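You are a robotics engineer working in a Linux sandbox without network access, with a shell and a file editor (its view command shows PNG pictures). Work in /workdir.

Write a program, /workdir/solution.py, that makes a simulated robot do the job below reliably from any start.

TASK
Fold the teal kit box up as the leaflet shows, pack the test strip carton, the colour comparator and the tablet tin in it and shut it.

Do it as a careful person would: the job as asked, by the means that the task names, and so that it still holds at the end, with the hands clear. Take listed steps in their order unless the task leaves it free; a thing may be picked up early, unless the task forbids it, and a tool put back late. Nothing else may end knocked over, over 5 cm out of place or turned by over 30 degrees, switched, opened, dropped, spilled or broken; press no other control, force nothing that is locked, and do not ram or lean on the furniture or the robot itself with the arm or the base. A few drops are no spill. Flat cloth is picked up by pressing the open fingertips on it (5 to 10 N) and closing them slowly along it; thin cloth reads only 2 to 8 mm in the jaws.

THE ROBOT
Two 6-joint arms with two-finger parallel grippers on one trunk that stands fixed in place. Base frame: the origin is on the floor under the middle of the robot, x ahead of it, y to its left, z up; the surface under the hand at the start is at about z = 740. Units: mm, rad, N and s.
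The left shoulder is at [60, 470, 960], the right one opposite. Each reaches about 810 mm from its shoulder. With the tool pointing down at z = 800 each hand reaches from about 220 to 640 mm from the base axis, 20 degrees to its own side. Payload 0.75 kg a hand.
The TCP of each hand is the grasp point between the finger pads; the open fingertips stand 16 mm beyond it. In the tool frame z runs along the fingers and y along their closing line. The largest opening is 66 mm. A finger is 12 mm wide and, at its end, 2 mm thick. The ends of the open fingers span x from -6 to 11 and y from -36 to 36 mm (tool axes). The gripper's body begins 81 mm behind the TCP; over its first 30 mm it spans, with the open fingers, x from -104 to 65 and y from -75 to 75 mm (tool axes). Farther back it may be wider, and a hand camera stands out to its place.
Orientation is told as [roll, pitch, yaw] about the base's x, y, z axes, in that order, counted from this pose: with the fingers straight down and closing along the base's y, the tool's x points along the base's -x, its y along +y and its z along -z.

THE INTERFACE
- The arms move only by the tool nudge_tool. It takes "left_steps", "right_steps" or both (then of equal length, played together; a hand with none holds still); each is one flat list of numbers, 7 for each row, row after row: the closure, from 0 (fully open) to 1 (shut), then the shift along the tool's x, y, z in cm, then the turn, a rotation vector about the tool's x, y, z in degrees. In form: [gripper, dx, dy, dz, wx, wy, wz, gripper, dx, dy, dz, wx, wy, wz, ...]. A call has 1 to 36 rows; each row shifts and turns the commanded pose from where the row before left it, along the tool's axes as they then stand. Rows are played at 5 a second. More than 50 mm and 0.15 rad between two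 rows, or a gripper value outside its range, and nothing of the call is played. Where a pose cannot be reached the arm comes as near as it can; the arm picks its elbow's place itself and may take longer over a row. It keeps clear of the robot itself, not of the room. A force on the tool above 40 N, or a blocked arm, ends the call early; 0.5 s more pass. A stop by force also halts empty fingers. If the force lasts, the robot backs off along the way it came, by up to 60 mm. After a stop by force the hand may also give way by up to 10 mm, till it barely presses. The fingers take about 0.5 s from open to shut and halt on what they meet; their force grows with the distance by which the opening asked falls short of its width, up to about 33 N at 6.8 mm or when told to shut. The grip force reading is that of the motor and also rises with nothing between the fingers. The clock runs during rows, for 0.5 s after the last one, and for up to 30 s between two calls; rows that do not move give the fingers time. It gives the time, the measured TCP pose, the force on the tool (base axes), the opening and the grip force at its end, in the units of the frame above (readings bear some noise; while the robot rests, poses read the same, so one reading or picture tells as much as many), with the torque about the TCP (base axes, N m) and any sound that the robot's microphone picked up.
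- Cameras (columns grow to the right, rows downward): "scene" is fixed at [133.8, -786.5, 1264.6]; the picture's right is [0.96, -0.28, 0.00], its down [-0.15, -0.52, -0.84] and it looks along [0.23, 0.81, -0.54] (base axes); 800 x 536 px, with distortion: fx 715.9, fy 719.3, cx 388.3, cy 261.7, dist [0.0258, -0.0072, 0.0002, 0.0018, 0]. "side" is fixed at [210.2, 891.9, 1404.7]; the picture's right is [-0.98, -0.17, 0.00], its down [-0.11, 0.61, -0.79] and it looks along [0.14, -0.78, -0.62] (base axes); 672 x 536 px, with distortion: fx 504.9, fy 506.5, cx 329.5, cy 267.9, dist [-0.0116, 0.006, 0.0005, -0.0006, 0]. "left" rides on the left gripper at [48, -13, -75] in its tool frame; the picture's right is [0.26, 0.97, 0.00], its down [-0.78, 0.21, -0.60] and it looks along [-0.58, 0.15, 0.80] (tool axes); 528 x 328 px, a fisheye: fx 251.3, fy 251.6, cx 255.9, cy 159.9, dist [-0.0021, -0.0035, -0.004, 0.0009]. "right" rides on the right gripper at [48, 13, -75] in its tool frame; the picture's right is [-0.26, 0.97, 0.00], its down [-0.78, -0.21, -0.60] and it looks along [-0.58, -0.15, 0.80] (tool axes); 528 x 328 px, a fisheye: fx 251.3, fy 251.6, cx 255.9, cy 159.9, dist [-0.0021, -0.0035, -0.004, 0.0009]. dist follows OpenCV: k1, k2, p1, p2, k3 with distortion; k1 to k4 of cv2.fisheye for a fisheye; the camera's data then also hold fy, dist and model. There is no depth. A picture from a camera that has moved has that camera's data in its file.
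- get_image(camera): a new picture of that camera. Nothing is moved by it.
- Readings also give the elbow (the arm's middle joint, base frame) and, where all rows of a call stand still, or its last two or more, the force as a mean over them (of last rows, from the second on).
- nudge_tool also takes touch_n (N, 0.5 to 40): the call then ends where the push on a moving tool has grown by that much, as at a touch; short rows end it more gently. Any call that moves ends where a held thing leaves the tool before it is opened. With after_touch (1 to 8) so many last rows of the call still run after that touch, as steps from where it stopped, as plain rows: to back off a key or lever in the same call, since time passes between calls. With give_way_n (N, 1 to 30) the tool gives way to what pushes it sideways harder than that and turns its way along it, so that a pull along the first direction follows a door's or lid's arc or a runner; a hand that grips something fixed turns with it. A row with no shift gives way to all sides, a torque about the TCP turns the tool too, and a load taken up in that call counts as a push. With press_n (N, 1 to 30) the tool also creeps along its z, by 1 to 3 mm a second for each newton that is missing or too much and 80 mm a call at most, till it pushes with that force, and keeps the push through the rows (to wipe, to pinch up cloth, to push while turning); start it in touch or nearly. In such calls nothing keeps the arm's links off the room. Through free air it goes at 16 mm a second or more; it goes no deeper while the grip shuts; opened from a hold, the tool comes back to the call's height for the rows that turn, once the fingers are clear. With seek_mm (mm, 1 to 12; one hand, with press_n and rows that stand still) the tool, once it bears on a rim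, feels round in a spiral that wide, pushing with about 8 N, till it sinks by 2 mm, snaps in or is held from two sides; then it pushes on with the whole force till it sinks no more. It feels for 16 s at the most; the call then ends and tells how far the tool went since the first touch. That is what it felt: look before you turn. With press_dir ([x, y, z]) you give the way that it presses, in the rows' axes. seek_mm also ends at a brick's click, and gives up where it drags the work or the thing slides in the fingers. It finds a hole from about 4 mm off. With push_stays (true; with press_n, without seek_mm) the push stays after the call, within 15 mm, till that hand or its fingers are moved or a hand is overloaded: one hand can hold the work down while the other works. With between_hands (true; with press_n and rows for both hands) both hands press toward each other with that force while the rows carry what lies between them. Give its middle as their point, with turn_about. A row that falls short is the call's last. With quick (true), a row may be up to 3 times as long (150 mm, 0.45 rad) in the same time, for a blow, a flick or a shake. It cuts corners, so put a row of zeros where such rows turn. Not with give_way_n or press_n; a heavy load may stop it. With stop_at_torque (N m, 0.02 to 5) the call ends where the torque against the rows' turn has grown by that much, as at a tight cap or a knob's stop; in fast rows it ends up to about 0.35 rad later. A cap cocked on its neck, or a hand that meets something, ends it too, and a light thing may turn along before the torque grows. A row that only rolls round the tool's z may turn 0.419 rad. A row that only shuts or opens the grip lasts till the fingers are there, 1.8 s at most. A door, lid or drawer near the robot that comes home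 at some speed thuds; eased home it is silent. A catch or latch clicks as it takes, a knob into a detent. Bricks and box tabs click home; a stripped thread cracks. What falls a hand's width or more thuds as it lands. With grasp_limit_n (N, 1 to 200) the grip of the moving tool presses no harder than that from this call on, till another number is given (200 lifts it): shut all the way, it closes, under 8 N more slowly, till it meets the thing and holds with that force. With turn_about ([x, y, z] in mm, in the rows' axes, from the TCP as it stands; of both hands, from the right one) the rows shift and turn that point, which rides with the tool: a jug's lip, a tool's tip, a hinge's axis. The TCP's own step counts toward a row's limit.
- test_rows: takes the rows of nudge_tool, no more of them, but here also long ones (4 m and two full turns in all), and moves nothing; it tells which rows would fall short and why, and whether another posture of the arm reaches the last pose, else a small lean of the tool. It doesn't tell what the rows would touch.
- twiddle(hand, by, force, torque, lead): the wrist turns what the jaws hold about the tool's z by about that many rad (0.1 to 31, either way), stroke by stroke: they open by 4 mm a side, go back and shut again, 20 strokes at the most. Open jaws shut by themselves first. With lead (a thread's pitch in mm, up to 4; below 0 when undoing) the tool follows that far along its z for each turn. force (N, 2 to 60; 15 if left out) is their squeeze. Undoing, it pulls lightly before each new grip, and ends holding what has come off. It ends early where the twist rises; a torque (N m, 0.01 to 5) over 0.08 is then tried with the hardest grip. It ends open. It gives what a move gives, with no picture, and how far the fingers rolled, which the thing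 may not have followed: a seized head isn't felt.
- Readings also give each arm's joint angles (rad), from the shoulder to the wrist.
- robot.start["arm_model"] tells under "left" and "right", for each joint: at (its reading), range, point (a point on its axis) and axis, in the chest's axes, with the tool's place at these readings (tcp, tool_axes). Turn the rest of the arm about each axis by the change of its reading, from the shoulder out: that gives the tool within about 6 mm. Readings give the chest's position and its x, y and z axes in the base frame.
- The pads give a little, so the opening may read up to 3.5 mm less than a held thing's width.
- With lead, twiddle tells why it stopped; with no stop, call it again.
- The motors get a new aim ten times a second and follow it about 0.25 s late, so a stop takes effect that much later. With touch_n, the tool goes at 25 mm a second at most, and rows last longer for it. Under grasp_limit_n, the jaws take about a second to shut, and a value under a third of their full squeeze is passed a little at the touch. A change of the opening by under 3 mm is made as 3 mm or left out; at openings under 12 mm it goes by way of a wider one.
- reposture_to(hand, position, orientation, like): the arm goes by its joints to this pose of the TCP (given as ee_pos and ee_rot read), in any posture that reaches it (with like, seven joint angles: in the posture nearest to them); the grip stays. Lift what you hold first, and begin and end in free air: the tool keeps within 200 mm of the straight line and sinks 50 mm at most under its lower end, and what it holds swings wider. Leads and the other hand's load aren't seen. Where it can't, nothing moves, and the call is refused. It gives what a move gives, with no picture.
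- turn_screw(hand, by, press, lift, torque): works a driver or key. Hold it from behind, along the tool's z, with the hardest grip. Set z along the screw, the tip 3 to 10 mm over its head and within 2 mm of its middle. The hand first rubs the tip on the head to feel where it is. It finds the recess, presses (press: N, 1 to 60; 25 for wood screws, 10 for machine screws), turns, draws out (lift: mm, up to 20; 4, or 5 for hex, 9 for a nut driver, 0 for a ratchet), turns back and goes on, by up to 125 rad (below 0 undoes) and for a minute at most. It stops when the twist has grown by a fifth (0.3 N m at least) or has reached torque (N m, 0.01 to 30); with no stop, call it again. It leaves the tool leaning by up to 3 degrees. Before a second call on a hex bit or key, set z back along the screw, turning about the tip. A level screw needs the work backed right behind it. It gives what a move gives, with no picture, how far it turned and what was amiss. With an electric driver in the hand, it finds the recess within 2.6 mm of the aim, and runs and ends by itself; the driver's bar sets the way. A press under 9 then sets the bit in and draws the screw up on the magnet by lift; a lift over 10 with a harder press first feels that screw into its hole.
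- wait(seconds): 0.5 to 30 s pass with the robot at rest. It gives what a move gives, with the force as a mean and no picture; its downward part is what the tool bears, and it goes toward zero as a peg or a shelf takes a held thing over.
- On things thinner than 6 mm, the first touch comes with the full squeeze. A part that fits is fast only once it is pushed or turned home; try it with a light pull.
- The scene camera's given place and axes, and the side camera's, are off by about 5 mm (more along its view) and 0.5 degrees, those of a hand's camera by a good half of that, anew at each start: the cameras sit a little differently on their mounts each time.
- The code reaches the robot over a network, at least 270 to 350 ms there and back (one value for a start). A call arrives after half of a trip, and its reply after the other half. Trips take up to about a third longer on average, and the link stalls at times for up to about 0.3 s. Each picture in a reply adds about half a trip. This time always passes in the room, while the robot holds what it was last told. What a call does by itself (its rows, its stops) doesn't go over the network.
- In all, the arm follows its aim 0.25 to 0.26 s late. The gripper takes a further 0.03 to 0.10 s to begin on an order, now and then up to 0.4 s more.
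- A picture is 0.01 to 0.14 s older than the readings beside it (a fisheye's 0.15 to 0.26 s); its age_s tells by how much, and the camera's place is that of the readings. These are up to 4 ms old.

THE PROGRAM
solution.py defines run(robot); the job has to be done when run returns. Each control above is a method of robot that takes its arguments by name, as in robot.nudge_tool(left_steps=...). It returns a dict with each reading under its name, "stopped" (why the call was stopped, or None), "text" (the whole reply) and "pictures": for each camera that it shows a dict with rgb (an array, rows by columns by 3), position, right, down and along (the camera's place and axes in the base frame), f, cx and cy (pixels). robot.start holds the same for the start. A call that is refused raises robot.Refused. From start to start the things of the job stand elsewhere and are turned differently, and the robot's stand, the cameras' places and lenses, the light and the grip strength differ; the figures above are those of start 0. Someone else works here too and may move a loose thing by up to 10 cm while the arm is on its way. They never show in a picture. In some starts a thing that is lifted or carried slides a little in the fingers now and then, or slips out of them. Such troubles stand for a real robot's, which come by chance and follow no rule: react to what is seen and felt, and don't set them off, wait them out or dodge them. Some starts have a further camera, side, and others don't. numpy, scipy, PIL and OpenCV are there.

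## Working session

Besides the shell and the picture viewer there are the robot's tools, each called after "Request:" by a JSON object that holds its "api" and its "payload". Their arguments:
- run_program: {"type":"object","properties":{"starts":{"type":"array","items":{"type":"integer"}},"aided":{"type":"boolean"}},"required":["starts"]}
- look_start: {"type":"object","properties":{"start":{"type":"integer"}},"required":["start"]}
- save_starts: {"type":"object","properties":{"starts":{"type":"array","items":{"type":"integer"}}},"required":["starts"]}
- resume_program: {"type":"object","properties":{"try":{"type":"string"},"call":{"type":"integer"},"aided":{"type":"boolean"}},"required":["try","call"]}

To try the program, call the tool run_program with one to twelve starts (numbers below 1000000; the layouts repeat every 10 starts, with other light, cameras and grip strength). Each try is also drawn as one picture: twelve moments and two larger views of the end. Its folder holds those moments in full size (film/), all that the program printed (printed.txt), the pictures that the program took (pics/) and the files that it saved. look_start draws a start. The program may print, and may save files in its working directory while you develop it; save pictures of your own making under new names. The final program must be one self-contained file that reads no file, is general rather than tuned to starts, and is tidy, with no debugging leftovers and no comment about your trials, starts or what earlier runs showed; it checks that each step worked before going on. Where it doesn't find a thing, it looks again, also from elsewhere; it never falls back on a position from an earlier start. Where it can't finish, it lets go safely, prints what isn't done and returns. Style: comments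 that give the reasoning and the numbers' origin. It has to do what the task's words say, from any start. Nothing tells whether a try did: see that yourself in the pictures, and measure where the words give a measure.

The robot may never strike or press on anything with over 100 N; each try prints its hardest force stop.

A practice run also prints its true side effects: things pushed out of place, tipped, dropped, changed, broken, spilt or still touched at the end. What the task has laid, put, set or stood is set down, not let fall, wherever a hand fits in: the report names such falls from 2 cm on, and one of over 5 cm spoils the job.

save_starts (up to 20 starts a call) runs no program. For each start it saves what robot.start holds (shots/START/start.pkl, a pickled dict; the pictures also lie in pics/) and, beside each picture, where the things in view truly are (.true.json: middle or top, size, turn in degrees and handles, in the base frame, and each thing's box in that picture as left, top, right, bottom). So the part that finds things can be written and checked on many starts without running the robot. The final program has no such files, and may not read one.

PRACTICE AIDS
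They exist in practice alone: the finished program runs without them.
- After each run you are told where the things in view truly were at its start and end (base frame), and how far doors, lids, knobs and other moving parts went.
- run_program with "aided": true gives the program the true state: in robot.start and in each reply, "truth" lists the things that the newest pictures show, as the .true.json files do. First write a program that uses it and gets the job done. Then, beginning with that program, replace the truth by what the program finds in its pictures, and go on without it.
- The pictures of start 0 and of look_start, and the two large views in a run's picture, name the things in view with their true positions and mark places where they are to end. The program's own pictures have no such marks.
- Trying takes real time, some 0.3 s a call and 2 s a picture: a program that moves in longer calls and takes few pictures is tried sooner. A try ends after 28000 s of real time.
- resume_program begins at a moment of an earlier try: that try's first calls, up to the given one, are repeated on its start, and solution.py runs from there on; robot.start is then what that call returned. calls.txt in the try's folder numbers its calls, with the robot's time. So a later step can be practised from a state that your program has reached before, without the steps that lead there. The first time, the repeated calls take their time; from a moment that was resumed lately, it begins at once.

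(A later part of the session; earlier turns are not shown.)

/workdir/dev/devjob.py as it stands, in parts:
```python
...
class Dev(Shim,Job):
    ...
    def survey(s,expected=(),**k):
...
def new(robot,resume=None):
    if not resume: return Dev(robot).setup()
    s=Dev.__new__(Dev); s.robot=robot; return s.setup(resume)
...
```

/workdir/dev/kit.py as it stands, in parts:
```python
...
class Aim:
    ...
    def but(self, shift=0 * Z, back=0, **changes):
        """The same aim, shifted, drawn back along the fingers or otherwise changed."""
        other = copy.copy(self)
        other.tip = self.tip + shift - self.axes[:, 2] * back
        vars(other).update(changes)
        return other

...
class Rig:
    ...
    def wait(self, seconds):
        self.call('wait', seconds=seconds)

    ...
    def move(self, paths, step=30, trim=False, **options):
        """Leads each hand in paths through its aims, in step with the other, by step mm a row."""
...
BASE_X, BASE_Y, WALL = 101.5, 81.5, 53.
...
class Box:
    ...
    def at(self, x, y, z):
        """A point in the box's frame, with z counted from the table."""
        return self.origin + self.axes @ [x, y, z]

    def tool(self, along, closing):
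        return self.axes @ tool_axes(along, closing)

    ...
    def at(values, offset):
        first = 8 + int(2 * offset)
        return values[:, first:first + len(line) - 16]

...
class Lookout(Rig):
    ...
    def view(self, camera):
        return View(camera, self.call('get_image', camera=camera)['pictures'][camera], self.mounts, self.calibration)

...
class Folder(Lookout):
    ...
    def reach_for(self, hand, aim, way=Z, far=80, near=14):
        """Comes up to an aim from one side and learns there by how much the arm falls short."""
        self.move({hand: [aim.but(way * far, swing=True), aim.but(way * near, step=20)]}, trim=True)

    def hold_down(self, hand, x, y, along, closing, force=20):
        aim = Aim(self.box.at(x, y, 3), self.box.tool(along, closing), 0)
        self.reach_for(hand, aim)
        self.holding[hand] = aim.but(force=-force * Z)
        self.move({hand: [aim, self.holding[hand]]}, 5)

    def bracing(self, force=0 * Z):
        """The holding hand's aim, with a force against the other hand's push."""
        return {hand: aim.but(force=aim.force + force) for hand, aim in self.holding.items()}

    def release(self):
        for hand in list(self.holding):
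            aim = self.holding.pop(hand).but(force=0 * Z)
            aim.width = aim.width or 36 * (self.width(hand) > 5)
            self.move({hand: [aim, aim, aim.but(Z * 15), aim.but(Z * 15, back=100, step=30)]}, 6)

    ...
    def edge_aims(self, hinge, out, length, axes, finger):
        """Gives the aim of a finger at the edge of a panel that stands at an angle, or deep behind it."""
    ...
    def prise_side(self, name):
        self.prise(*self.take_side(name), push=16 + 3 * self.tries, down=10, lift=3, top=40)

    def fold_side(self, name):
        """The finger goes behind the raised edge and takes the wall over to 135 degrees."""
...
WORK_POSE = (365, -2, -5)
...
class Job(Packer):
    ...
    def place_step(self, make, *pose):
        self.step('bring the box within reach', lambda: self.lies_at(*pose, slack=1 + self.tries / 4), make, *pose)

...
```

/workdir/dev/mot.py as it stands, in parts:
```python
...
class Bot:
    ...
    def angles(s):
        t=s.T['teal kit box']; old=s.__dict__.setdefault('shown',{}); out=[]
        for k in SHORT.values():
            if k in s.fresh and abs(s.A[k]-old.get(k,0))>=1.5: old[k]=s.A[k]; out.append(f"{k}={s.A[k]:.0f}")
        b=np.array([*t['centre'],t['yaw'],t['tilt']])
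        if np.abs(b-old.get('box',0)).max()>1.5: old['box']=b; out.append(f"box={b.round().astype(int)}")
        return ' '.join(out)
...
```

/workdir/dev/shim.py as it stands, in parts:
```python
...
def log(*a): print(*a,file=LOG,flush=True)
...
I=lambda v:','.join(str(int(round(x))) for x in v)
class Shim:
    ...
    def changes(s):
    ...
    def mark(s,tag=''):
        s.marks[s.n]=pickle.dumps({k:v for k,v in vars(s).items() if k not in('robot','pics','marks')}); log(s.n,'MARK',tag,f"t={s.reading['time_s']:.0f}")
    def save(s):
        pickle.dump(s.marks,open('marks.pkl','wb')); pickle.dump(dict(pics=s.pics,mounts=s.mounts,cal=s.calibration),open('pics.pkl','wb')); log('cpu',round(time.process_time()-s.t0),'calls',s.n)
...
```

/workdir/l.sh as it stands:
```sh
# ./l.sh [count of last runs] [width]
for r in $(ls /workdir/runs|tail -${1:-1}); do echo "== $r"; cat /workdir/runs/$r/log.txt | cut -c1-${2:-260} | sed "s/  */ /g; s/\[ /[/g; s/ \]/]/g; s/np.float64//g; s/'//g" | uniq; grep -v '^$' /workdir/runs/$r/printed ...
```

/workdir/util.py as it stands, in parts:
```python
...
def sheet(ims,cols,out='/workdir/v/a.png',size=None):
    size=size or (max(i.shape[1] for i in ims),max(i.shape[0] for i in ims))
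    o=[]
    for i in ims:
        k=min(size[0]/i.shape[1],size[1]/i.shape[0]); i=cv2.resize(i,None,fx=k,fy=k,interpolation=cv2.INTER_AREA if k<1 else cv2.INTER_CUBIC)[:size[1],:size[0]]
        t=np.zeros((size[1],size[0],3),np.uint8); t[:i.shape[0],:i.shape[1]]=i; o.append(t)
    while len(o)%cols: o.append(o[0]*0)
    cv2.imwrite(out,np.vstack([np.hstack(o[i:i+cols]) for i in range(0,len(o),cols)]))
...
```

View /workdir/runs/046_start7/film.png

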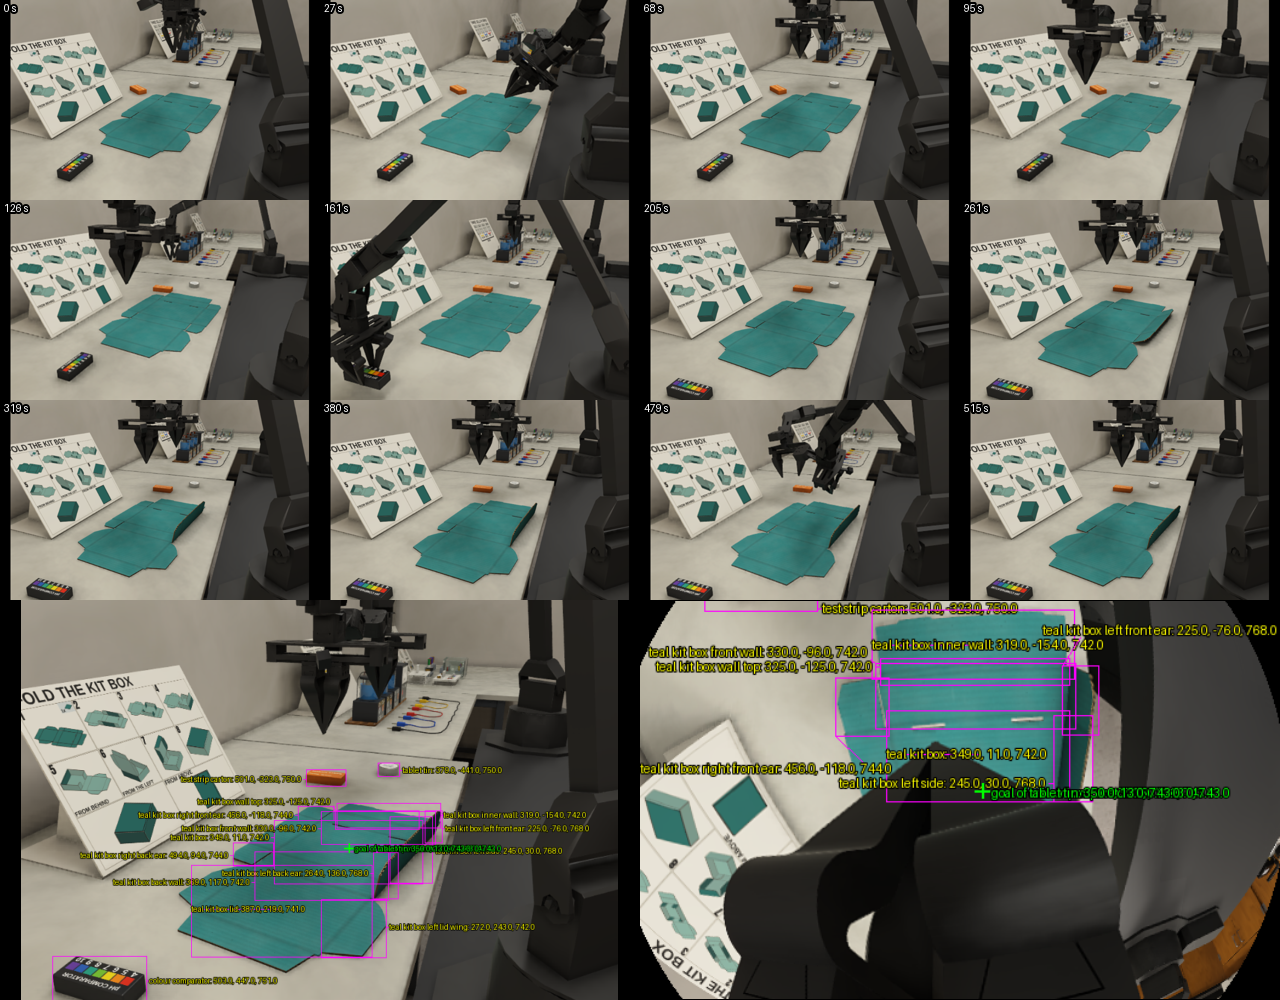

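```bash
cd /workdir; ls runs/046_start7 runs/046_start7/film; ls runs/046_start7/pics | tail -5; sed -n 100,192p runs/046_start7/calls.txt | cut -c1-150 | head -60; grep -n "" runs/042_start7/log.txt | sed -n 1,40p | cut -c1-200
```

```text
runs/046_start7:
calls.txt
film
film.png
pics
printed.txt
solution.py

runs/046_start7/film:
00_0s.png
01_27s.png
02_68s.png
03_95s.png
04_126s.png
05_161s.png
06_205s.png
07_261s.png
08_319s.png
09_380s.png
10_479s.png
11_515s.png
222_left.png
223_right.json
223_right.png
224_scene.json
224_scene.png
100 223.2 s nudge_tool
101 227.2 s nudge_tool
102 230.7 s nudge_tool
103 232.2 s nudge_tool
104 235.6 s nudge_tool
105 239.5 s wait
106 243.0 s nudge_tool
107 247.0 s nudge_tool
108 255.6 s nudge_tool
109 259.6 s nudge_tool
110 259.9 s get_image
111 260.4 s get_image
112 260.8 s get_image
113 266.9 s nudge_tool
114 270.0 s nudge_tool
115 278.5 s nudge_tool
116 282.9 s nudge_tool
117 289.6 s nudge_tool
118 298.4 s wait
119 301.9 s nudge_tool
120 306.0 s nudge_tool
121 314.2 s nudge_tool
122 318.0 s nudge_tool
123 318.3 s get_image
124 318.8 s get_image
125 319.3 s get_image
126 326.3 s nudge_tool
127 331.6 s nudge_tool
128 334.6 s nudge_tool
129 341.0 s nudge_tool
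130 341.3 s get_image
131 341.9 s get_image
132 342.5 s get_image
133 348.4 s nudge_tool
134 351.4 s nudge_tool
135 355.0 s nudge_tool
136 358.4 s nudge_tool
137 359.9 s nudge_tool
138 363.3 s nudge_tool
139 367.1 s wait
140 370.6 s nudge_tool
141 374.7 s nudge_tool
142 379.1 s nudge_tool
143 379.5 s get_image
144 379.9 s get_image
145 380.4 s get_image
146 386.0 s nudge_tool
147 389.3 s nudge_tool
148 393.1 s nudge_tool
149 396.5 s nudge_tool
150 398.2 s nudge_tool
151 401.6 s nudge_tool
152 405.4 s wait
153 409.1 s nudge_tool
154 413.1 s nudge_tool
155 417.5 s nudge_tool
156 417.9 s get_image
157 418.5 s get_image
158 419.0 s get_image
159 424.6 s nudge_tool
1:cal box 398,-101,-8 gauge [8.5 1.3 0. ] edge 210.0 agree 0.9
2:29 MARK calibrate t=66
3:48 search [('carton', '11,3,-1'), ('et tin', '9,1,0'), ('arator', '6,2,1')]
4:53 close carton 11,4,1
5:64 close carton 10,4,0
6:69 survey 398,-100,-8 err 1,1,0 
7:74 close arator 6,2,1
8:85 close arator 5,0,1
9:90 survey 398,-100,-8 err 1,0,0 
10:90 MARK clear_table t=177
11:97 survey 414,-8,-8 err 0,1,0 
12:112 survey 415,-7,-7 err 0,1,1 LS=26/25
13:125 survey 416,-5,-7 err 0,1,0 LS=80/80
14:132 survey 366,-2,-5 err 0,0,1 
15:145 survey 363,-4,-7 err 0,0,0 RS=10/11
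16:158 survey 363,-5,-7 err 0,1,0 RS=40/41
17:  RETRIED fold the far side 2
18:169 survey 363,-6,-7 err 0,0,0 RS=80/79
19:169 MARK fold_sides t=454
20:183 survey 365,-7,-6 err 0,1,1 RFE=89/90
21:198 survey 365,-7,-7 err 1,1,0 LFE=88/89
22:212 survey 367,-6,-7 err 0,0,1 RBE=90/90
23:227 survey 367,-5,-7 err 0,0,1 LBE=87/89
24:227 MARK fold_ears t=688
25:240 survey 369,-6,-7 err 0,0,0 FW=-0/0 WT=10/8 IW=11/12
26:254 survey 370,-7,-7 err 0,0,0 FW=6/6 WT=52/44 IW=7/14
27:262   STOP stopped in row 16 (right hand): the held thing left the tool; the commanded pose is now the measured
28:284 survey 368,-5,-7 err 1,0,0 LS=82/82 RS=83/82 FW=49/52 WT=105/49 IW=106/63
29:292   STOP stopped in row 15 (right hand): the held thing left the tool; the commanded pose is now the measured
30:310 survey 367,-1,-7 err 0,1,0 LS=88/88 RS=90/88 FW=88/90 WT=75/73 IW=32/106
31:315   STOP stopped in row 3 (left hand): the force on the tool passed its limit at 48 N (the readings are from 
32:315 LET GO Setback('stopped in row 3 (left hand): the force on the tool passed its limit at 48 N (the readings are from a
33:321 survey 368,-28,6 err 0,0,1 LS=89/88 RS=89/88 FW=89/90 WT=71/74 IW=17/105
34:327   STOP stopped in row 3 (left hand): the force on the tool passed its limit at 48 N (the readings are from 
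35:327 LET GO Setback('stopped in row 3 (left hand): the force on the tool passed its limit at 48 N (the readings are from a
36:334 survey 355,-48,25 err 0,0,0 LS=90/88 RS=88/88 FW=86/90 WT=67/75 IW=121/104
37:  RETRIED lock the front wall 4
38:334 MARK fold_front t=1042
39:342 survey 366,-1,-5 err 0,0,0 
40:357 survey 369,-1,-5 err 0,0,0 BW=38/38 LID=1/-0
```

```bash
cd /workdir; cat > solution.py <<'E'
import sys; sys.path.insert(0,'/workdir/dev')
from devjob import *
def run(robot):
    s=new(robot,('042_start7',90)); s.verbose=0
    try:
        s.place_step(s.slide_blank,412,-2,-8); s.tries=0; s.mark(); s.verbose=2
        s.prise_side('near side'); s.verbose=0; s.release(); s.survey({'near side':22})
        s.fold_side('near side'); s.release(); s.survey({'near side':80})
        s.place_step(s.slide_blank,*WORK_POSE); s.tries=0; s.mark(); s.verbose=2
        s.prise_side('far side'); s.verbose=0; s.release(); s.survey({'far side':22})
    finally: s.save()
E
python3 - <<'E'
import cv2,glob,numpy as np,sys
sys.path.insert(0,'/workdir')
from util import sheet
fs=sorted(glob.glob('/workdir/runs/046_start7/pics/*_right.png'))[-6:]
print(fs)
sheet([cv2.imread(f) for f in fs],3)
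E
```

```text
['/workdir/runs/046_start7/pics/158_right.png', '/workdir/runs/046_start7/pics/172_right.png', '/workdir/runs/046_start7/pics/186_right.png', '/workdir/runs/046_start7/pics/199_right.png', '/workdir/runs/046_start7/pics/211_right.png', '/workdir/runs/046_start7/pics/223_right.png']
```

Request:
{"api": "resume_program", "payload": {"try": "042_start7", "call": 90, "aided": true}}

```text
start 7: the program ran to its end; ended at 378 s after 55 calls; force stops 0; side effects: none; picture: runs/047_start7/film.png
truly, at the start (base frame, mm): teal kit box middle [390.0, -102.0, 741.0], turned -8.0 degrees; test strip carton middle [604.0, -270.0, 750.0], turned 143.0 degrees; teal kit box inside top [390.0, -100.0, 743.0], turned -8.0 degrees; colour comparator middle [507.0, 349.0, 751.0], turned -95.0 degrees; tablet tin middle [379.0, -441.0, 750.0], turned -24.0 degrees; teal kit box inner wall middle [366.0, -268.0, 741.0], turned to -0.0 degrees (shut 90.0, open 0.0); teal kit box wall top middle [370.0, -239.0, 741.0], turned to -0.0 degrees (shut 90.0, open 0.0); teal kit box front wall middle [374.0, -209.0, 741.0], turned to -0.0 degrees (shut 90.0, open 0.0); teal kit box back wall middle [405.0, 5.0, 741.0], turned to -0.0 degrees (shut 90.0, open 0.0); teal kit box left back ear middle [278.0, 23.0, 741.0], turned to 0.0 degrees (shut 90.0, open 0.0); teal kit box left lid wing middle [304.0, 127.0, 741.0], turned to 0.0 degrees (shut 90.0, open 0.0); teal kit box lid middle [420.0, 107.0, 741.0], turned to 0.0 degrees (shut 90.0, open 0.0); teal kit box right front ear middle [501.0, -227.0, 741.0], turned to -0.0 degrees (shut 90.0, open 0.0); teal kit box left front ear middle [248.0, -190.0, 741.0], turned to -0.0 degrees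 (shut 90.0, open 0.0); teal kit box left side middle [263.0, -84.0, 741.0], turned to 0.0 degrees (shut 90.0, open 0.0); teal kit box lid flap middle [434.0, 205.0, 741.0], turned to 0.0 degrees (shut 90.0, open 0.0)
truly, at the end (base frame, mm): teal kit box middle [358.0, -4.0, 741.0], turned -6.0 degrees; test strip carton middle [499.0, -323.0, 750.0], turned 179.0 degrees; teal kit box inside top [358.0, -2.0, 743.0], turned -6.0 degrees; colour comparator middle [507.0, 447.0, 751.0], turned 0.0 degrees; tablet tin middle [379.0, -441.0, 750.0], turned -24.0 degrees; teal kit box left back ear middle [263.0, 114.0, 767.0], turned to -1.2 degrees (shut 90.0, open 0.0); teal kit box wall top middle [344.0, -141.0, 742.0], turned to 0.0 degrees (shut 90.0, open 0.0); teal kit box inner wall middle [341.0, -170.0, 742.0], turned to -0.0 degrees (shut 90.0, open 0.0); teal kit box front wall middle [347.0, -111.0, 742.0], turned to 0.0 degrees (shut 90.0, open 0.0); teal kit box back wall middle [369.0, 104.0, 741.0], turned to 0.0 degrees (shut 90.0, open 0.0); teal kit box lid middle [380.0, 207.0, 741.0], turned to -0.0 degrees (shut 90.0, open 0.0); teal kit box left front ear middle [241.0, -99.0, 767.0], turned to -1.2 degrees (shut 90.0, open 0.0); teal kit box right front ear middle [474.0, -124.0, 742.0], turned to 0.2 degrees (shut 90.0, open 0.0); teal kit box left lid wing middle [264.0, 222.0, 742.0], turned to 0.4 degrees (shut 90.0, open 0.0); teal kit box left side middle [252.0, 7.0, 768.0], turned to 79.5 degrees (shut 90.0, open 0.0); teal kit box right lid wing middle [497.0, 198.0, 742.0], turned to 0.3 degrees (shut 90.0, open 0.0)
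truly, parts that move: teal kit box inner wall turns from 90 (shut) to 0 (open) degrees: -0 at the start, -0 to -0 on the way, -0 at the end; teal kit box wall top turns from 90 (shut) to 0 (open) degrees: -0 at the start, -0 to -0 on the way, 0 at the end; teal kit box front wall turns from 90 (shut) to 0 (open) degrees: -0 at the start, -0 to -0 on the way, 0 at the end; teal kit box back wall turns from 90 (shut) to 0 (open) degrees: -0 at the start, -0 to 0.1 on the way, 0 at the end; teal kit box left back ear turns from 90 (shut) to 0 (open) degrees: 0 at the start, -2.1 to 0.2 on the way, -1.2 at the end; teal kit box left lid wing turns from 90 (shut) to 0 (open) degrees: 0 at the start, 0 to 0.4 on the way, 0.4 at the end; teal kit box lid turns from 90 (shut) to 0 (open) degrees: 0 at the start, -0.1 to 0 on the way, -0 at the end; teal kit box right front ear turns from 90 (shut) to 0 (open) degrees: -0 at the start, -0 to 0.2 on the way, 0.2 at the end
```

```bash
cd /workdir; ./l.sh 1
```

```text
== 047_start7
97 survey 412,-9,-8 err 0,0,0 
97 MARK t=202
98 reach_for:866 r p=55,29,16 e=0,-1,-1 w=0 
99 hold_down:872 r p=57,30,5 e=2,0,2 w=0 
101 reach_for:866 l p=-125,39,22 e=4,3,2 w=66 
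102 prise:922 l p=-121,34,7 e=1,-2,0 w=66 
103 prise:924 l p=-121,33,7 e=1,-3,0 w=66 
104 prise:925 l p=-110,33,41 e=1,-3,0 w=66 LS=39
106 prise:928 l p=-135,36,99 e=-2,0,-1 w=66 LS=24
112 survey 413,-7,-8 err -1,0,0 LS=24/24
125 survey 414,-6,-8 err 0,0,0 LS=79/80
132 survey 365,0,-6 err 0,1,0 
132 MARK t=339
133 reach_for:866 l p=-42,-26,17 e=3,4,0 w=0 
134 hold_down:872 l p=-43,-32,3 e=2,-2,0 w=0 
135 reach_for:866 r p=126,-34,22 e=-3,3,2 w=66 
136 prise:922 r p=122,-37,10 e=0,0,4 w=66 
137 prise:924 r p=122,-38,10 e=0,-1,4 w=66 
138 prise:925 r p=52,-19,20 e=-59,18,-21 w=66 
140 prise:928 r p=134,-37,95 e=1,0,-5 w=66 
145 survey 367,-2,-6 err 0,1,0 RS=-1/0
cpu 2 calls 145
```

View /workdir/v/a.png

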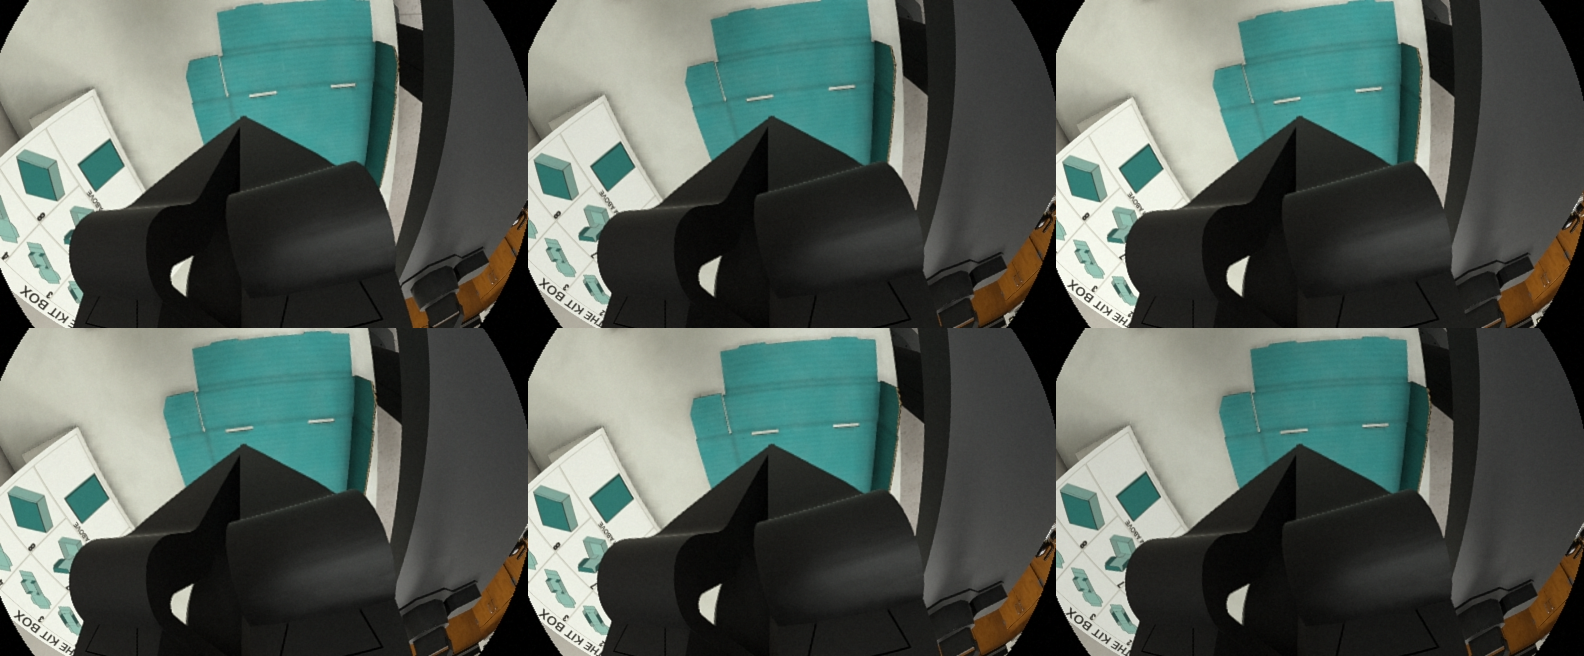

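```bash
cd /workdir; cat > solution.py <<'E'
import sys; sys.path.insert(0,'/workdir/dev')
from devjob import *
def trial(s,hold,yc,lean,push,down,lift,split):
    log('TRIAL',hold,yc,lean,push,down,lift)
    s.verbose=0
    s.hold_down('left',*hold,[.15,-.6,-1],Y,23)
    hand='right'; out=s.box.axes[:,0]; at=s.edge_aims((BASE_X,yc),out,WALL,s.box.tool(lean,-X),-1)
    s.reach_for(hand, at(0, gap=7)); s.verbose=2
    s.move({hand: [at(0, gap=7), at(0, gap=7, down=3)]},3)
    s.move({hand: [at(0, inward=3, down=2), at(0, inward=.7 * push, down=3)], **s.bracing(out * .3 * push)}, 3)
    s.move({hand: at(0, inward=push, down=down), **s.bracing(out * .5 * push)}, 3)
    if split:
        s.move({hand: at(0, inward=push, down=3)},3)
        for a in (0,3,6,10,15,25):
            s.move({hand: at(a, inward=push, onward=lift*(1+a/40))},6); s.view('scene'); log('   a',a,s.changes(),I(s.reading['right_contact_force']))
    else: s.move({hand: [at(a, inward=push, onward=lift * (1 + a / 40)) for a in range(0, 41, 5)]}, 6)
    s.verbose=0; top=40; s.wait(3)
    clear = at(top - 25, gap=12)
    s.move({hand: [at(top - 10, inward=4, onward=2), at(top - 20), clear, clear.but(Z * 80, step=30)], **s.bracing()}, 6)
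    s.release(); s.survey({'far side':22}); return s.box.angles['far side']>8
def run(robot):
    s=new(robot,('047_start7',132))
    try:
        if trial(s,(-45,-30),-35,[-.21,.32,-1],16,10,3,True): return
        s.verbose=0; s.place_step(s.slide_blank,340,-25,-8); s.mark()
        for push in (11,14,17):
            if trial(s,(-25,-45),-50,[-.21,.15,-1],push,10,3,False): return
    finally: s.save()
E
```

```text
(no output)
```

Request:
{"api": "resume_program", "payload": {"try": "047_start7", "call": 132, "aided": true}}

```text
start 7: the program ran to its end; ended at 448 s after 47 calls; force stops 0; side effects: none; picture: runs/048_start7/film.png
truly, at the start (base frame, mm): teal kit box middle [390.0, -102.0, 741.0], turned -8.0 degrees; test strip carton middle [604.0, -270.0, 750.0], turned 143.0 degrees; teal kit box inside top [390.0, -100.0, 743.0], turned -8.0 degrees; colour comparator middle [507.0, 349.0, 751.0], turned -95.0 degrees; tablet tin middle [379.0, -441.0, 750.0], turned -24.0 degrees; teal kit box inner wall middle [366.0, -268.0, 741.0], turned to -0.0 degrees (shut 90.0, open 0.0); teal kit box wall top middle [370.0, -239.0, 741.0], turned to -0.0 degrees (shut 90.0, open 0.0); teal kit box front wall middle [374.0, -209.0, 741.0], turned to -0.0 degrees (shut 90.0, open 0.0); teal kit box back wall middle [405.0, 5.0, 741.0], turned to -0.0 degrees (shut 90.0, open 0.0); teal kit box left back ear middle [278.0, 23.0, 741.0], turned to 0.0 degrees (shut 90.0, open 0.0); teal kit box left lid wing middle [304.0, 127.0, 741.0], turned to 0.0 degrees (shut 90.0, open 0.0); teal kit box lid middle [420.0, 107.0, 741.0], turned to 0.0 degrees (shut 90.0, open 0.0); teal kit box right front ear middle [501.0, -227.0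, 741.0], turned to -0.0 degrees (shut 90.0, open 0.0); teal kit box left front ear middle [248.0, -190.0, 741.0], turned to -0.0 degrees (shut 90.0, open 0.0); teal kit box left side middle [263.0, -84.0, 741.0], turned to 0.0 degrees (shut 90.0, open 0.0); teal kit box lid flap middle [434.0, 205.0, 741.0], turned to 0.0 degrees (shut 90.0, open 0.0)
truly, at the end (base frame, mm): teal kit box middle [333.0, -29.0, 742.0], turned -9.0 degrees; test strip carton middle [499.0, -323.0, 750.0], turned 179.0 degrees; teal kit box inside top [333.0, -27.0, 743.0], turned -9.0 degrees; colour comparator middle [507.0, 447.0, 751.0], turned 0.0 degrees; tablet tin middle [379.0, -441.0, 750.0], turned -24.0 degrees; teal kit box left back ear middle [243.0, 94.0, 767.0], turned to -1.1 degrees (shut 90.0, open 0.0); teal kit box wall top middle [312.0, -165.0, 742.0], turned to 0.0 degrees (shut 90.0, open 0.0); teal kit box inner wall middle [308.0, -194.0, 742.0], turned to -0.0 degrees (shut 90.0, open 0.0); teal kit box front wall middle [316.0, -136.0, 742.0], turned to 0.0 degrees (shut 90.0, open 0.0); teal kit box back wall middle [349.0, 78.0, 742.0], turned to -0.0 degrees (shut 90.0, open 0.0); teal kit box lid middle [365.0, 180.0, 741.0], turned to 0.0 degrees (shut 90.0, open 0.0); teal kit box left front ear middle [211.0, -119.0, 767.0], turned to -1.1 degrees (shut 90.0, open 0.0); teal kit box right front ear middle [442.0, -154.0, 750.0], turned to -0.0 degrees (shut 90.0, open 0.0); teal kit box left lid wing middle [249.0, 201.0, 742.0], turned to 0.4 degrees (shut 90.0, open 0.0); teal kit box left side middle [228.0, -13.0, 768.0], turned to 79.4 degrees (shut 90.0, open 0.0); teal kit box right back ear middle [474.0, 58.0, 750.0], turned to 0.1 degrees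 (shut 90.0, open 0.0)
truly, parts that move: teal kit box inner wall turns from 90 (shut) to 0 (open) degrees: -0 at the start, -0 to -0 on the way, -0 at the end; teal kit box wall top turns from 90 (shut) to 0 (open) degrees: -0 at the start, -0 to -0 on the way, 0 at the end; teal kit box front wall turns from 90 (shut) to 0 (open) degrees: -0 at the start, -0 to -0 on the way, 0 at the end; teal kit box back wall turns from 90 (shut) to 0 (open) degrees: -0 at the start, -0 to 0.1 on the way, -0 at the end; teal kit box left back ear turns from 90 (shut) to 0 (open) degrees: 0 at the start, -2.1 to 0.2 on the way, -1.1 at the end; teal kit box left lid wing turns from 90 (shut) to 0 (open) degrees: 0 at the start, 0 to 0.4 on the way, 0.4 at the end; teal kit box lid turns from 90 (shut) to 0 (open) degrees: 0 at the start, -0.1 to 0 on the way, 0 at the end; teal kit box right front ear turns from 90 (shut) to 0 (open) degrees: -0 at the start, -0 to -0 on the way, -0 at the end
```

```bash
cd /workdir; ./l.sh 1
```

```text
== 048_start7
TRIAL (-45, -30) -35 [-0.21, 0.32, -1] 16 10 3
136 trial:9 r p=127,-36,10 e=-2,1,4 w=64 
137 trial:10 r p=122,-37,10 e=0,0,4 w=66 
138 trial:11 r p=122,-39,10 e=-1,-2,4 w=66 
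139 trial:13 r p=121,-39,10 e=-1,-2,4 w=66 
140 trial:15 r p=122,-37,12 e=-1,0,6 w=66 
 a 0 12,-5,-2
142 trial:15 r p=121,-37,15 e=-1,0,6 w=66 RS=2
 a 3 29,8,-2
144 trial:15 r p=121,-38,15 e=-1,-1,3 w=66 
 a 6 18,-1,-3
146 trial:15 r p=120,-38,18 e=-2,-1,3 w=66 RS=6
 a 10 28,6,-4
148 trial:15 r p=57,-8,17 e=-64,29,-3 w=66 RS=0
 a 15 3,3,-2
150 trial:15 r p=54,-13,15 e=-64,24,-13 w=66 
 a 25 13,12,-5
158 survey 366,-3,-6 err 0,0,0 RS=-0/0
165 survey 342,-26,-8 err 0,0,0 
165 MARK t=408
TRIAL (-25, -45) -50 [-0.21, 0.15, -1] 11 10 3
169 trial:9 r p=129,-50,9 e=0,1,2 w=65 
170 trial:10 r p=122,-51,9 e=-1,0,3 w=66 
171 trial:11 r p=122,-52,9 e=0,-1,3 w=66 
172 trial:16 r p=110,-54,41 e=-1,-4,0 w=66 RS=37
179 survey 341,-27,-8 err 0,0,1 RS=18/19
cpu 2 calls 179
```

```bash
cd /workdir; grep -h "click" runs/04[1-5]*/log.txt | cut -c1-140 | head -30; for r in runs/042*; do echo $r; grep survey -i $r/log.txt | tail -12 | cut -c1-150; done; nproc
```

```text
289   NOTE heard click, click
END LID=0 BW=-0 LW=0 RW=0 FL=0 LBE=87 RBE=89 WT=34 IW=72 FW=52 LS=81 RFE=88 RS=80 LFE=88 clicks 0
253   NOTE heard click, click
END LID=19 BW=41 RW=82 RBE=90 LW=75 FL=87 LBE=88 RS=89 LS=89 LFE=90 IW=93 FW=90 WT=86 RFE=90 clicks 2
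460   NOTE heard click, click
END IW=97 WT=82 FW=90 BW=88 LBE=90 LW=88 LID=92 RFE=90 LFE=90 LS=89 FL=88 RS=89 RW=88 RBE=90 clicks 2
251   NOTE heard click, click
END LBE=88 BW=41 LW=76 LID=19 LS=89 IW=94 WT=85 FL=87 LFE=90 FW=90 RBE=89 RW=77 RFE=90 RS=89 clicks 2
runs/042_start0
121 survey 362,-3,-8 err 0,0,0 RS=80/80
135 survey 364,-4,-8 err 0,0,0 RFE=88/90
150 survey 365,-4,-8 err 1,0,0 LFE=86/88
164 survey 367,-3,-9 err 0,0,0 RBE=89/90
179 survey 369,0,-8 err 1,0,0 LBE=86/87
192 survey 370,0,-8 err 1,0,0 FW=2/0 WT=2/1 IW=10/17
206 survey 372,-1,-8 err 0,0,0 FW=88/7 WT=50/3 IW=9/53
234 survey 371,-1,-8 err 1,-1,0 LS=82/81 RS=80/80 FW=52/52 WT=10/34 IW=99/71
260 survey 370,2,-8 err 1,-1,0 LS=82/81 RS=80/80 FW=52/52 WT=8/34 IW=99/72
286 survey 369,4,-8 err 1,-1,0 LS=82/81 RS=81/80 FW=53/52 WT=5/34 IW=101/72
316 survey 368,8,-8 err 1,0,0 LS=81/81 RS=81/80 FW=52/52 WT=11/34 IW=93/72
342 survey 368,9,-8 err 1,0,0 LS=82/81 RS=81/80 FW=53/52 WT=6/34 IW=100/72
runs/042_start1
282 survey 386,13,19 err 0,1,0 LS=90/89 RS=90/89 FW=84/90 WT=73/82 IW=115/98
290 survey 364,0,-5 err 0,0,-1 
305 survey 367,1,-5 err 0,0,-1 BW=39/39 LID=0/-0
317 survey 371,7,-6 err 1,-1,-1 BW=37/39 LW=79/81
330 survey 371,8,-6 err 0,0,0 BW=36/38 RW=83/83
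342 survey 372,10,-7 err 0,0,0 BW=38/37 LID=-1/-0 FL=64/64
364 survey 372,10,-7 err 0,0,0 
386 survey 372,10,-7 err 0,0,0 
407 survey 372,11,-7 err 0,0,0 
415 survey 364,2,-5 err 0,0,-1 
441 survey 354,-99,-6 err 0,-1,0 BW=42/43 LID=20/19 FL=82/83
SURVEY LOST
runs/042_start7
310 survey 367,-1,-7 err 0,1,0 LS=88/88 RS=90/88 FW=88/90 WT=75/73 IW=32/106
321 survey 368,-28,6 err 0,0,1 LS=89/88 RS=89/88 FW=89/90 WT=71/74 IW=17/105
334 survey 355,-48,25 err 0,0,0 LS=90/88 RS=88/88 FW=86/90 WT=67/75 IW=121/104
342 survey 366,-1,-5 err 0,0,0 
357 survey 369,-1,-5 err 0,0,0 BW=38/38 LID=1/-0
369 survey 372,-3,-5 err 1,0,0 BW=38/40 LW=81/82 FL=0/-10
382 survey 373,-1,-5 err -1,0,0 BW=37/38 RW=81/82 FL=0/-10
394 survey 373,-1,-5 err -1,0,1 BW=37/37 LID=-0/-0 FL=60/64
415 survey 373,-4,-6 err 0,1,0 
437 survey 373,-4,-6 err 0,0,0 
458 survey 373,-4,-6 err 0,0,0 
485 survey 375,-7,-6 err 1,0,0 BW=90/88 LID=88/92 FL=112/88
runs/042_start8
201 survey 361,1,-5 err 0,-1,0 
214 survey 361,1,-5 err -1,-1,0 FW=1/0 WT=8/10 IW=10/10
228 survey 361,1,-5 err 0,-1,0 FW=26/25 WT=55/62 IW=16/9
257 survey 361,2,-5 err 0,-2,0 LS=88/89 RS=90/89 FW=132/90 WT=102/80 IW=85/99
272 survey 361,1,-5 err 0,-1,1 BW=37/38 LID=0/-1
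284 survey 364,5,-5 err 0,0,0 BW=37/39 LW=82/80 FL=0/-8
297 survey 366,8,-6 err 0,0,0 BW=35/38 RW=81/82 FL=0/-8
309 survey 367,10,-6 err -1,-1,1 BW=36/36 LID=-0/-0 FL=64/64
332 survey 366,6,-7 err -1,0,0 
354 survey 366,6,-7 err -1,0,0 
375 survey 366,6,-7 err -1,0,0 
401 survey 350,-82,-4 err 0,-2,0 BW=100/41 LID=76/19 FL=72/87
2
```

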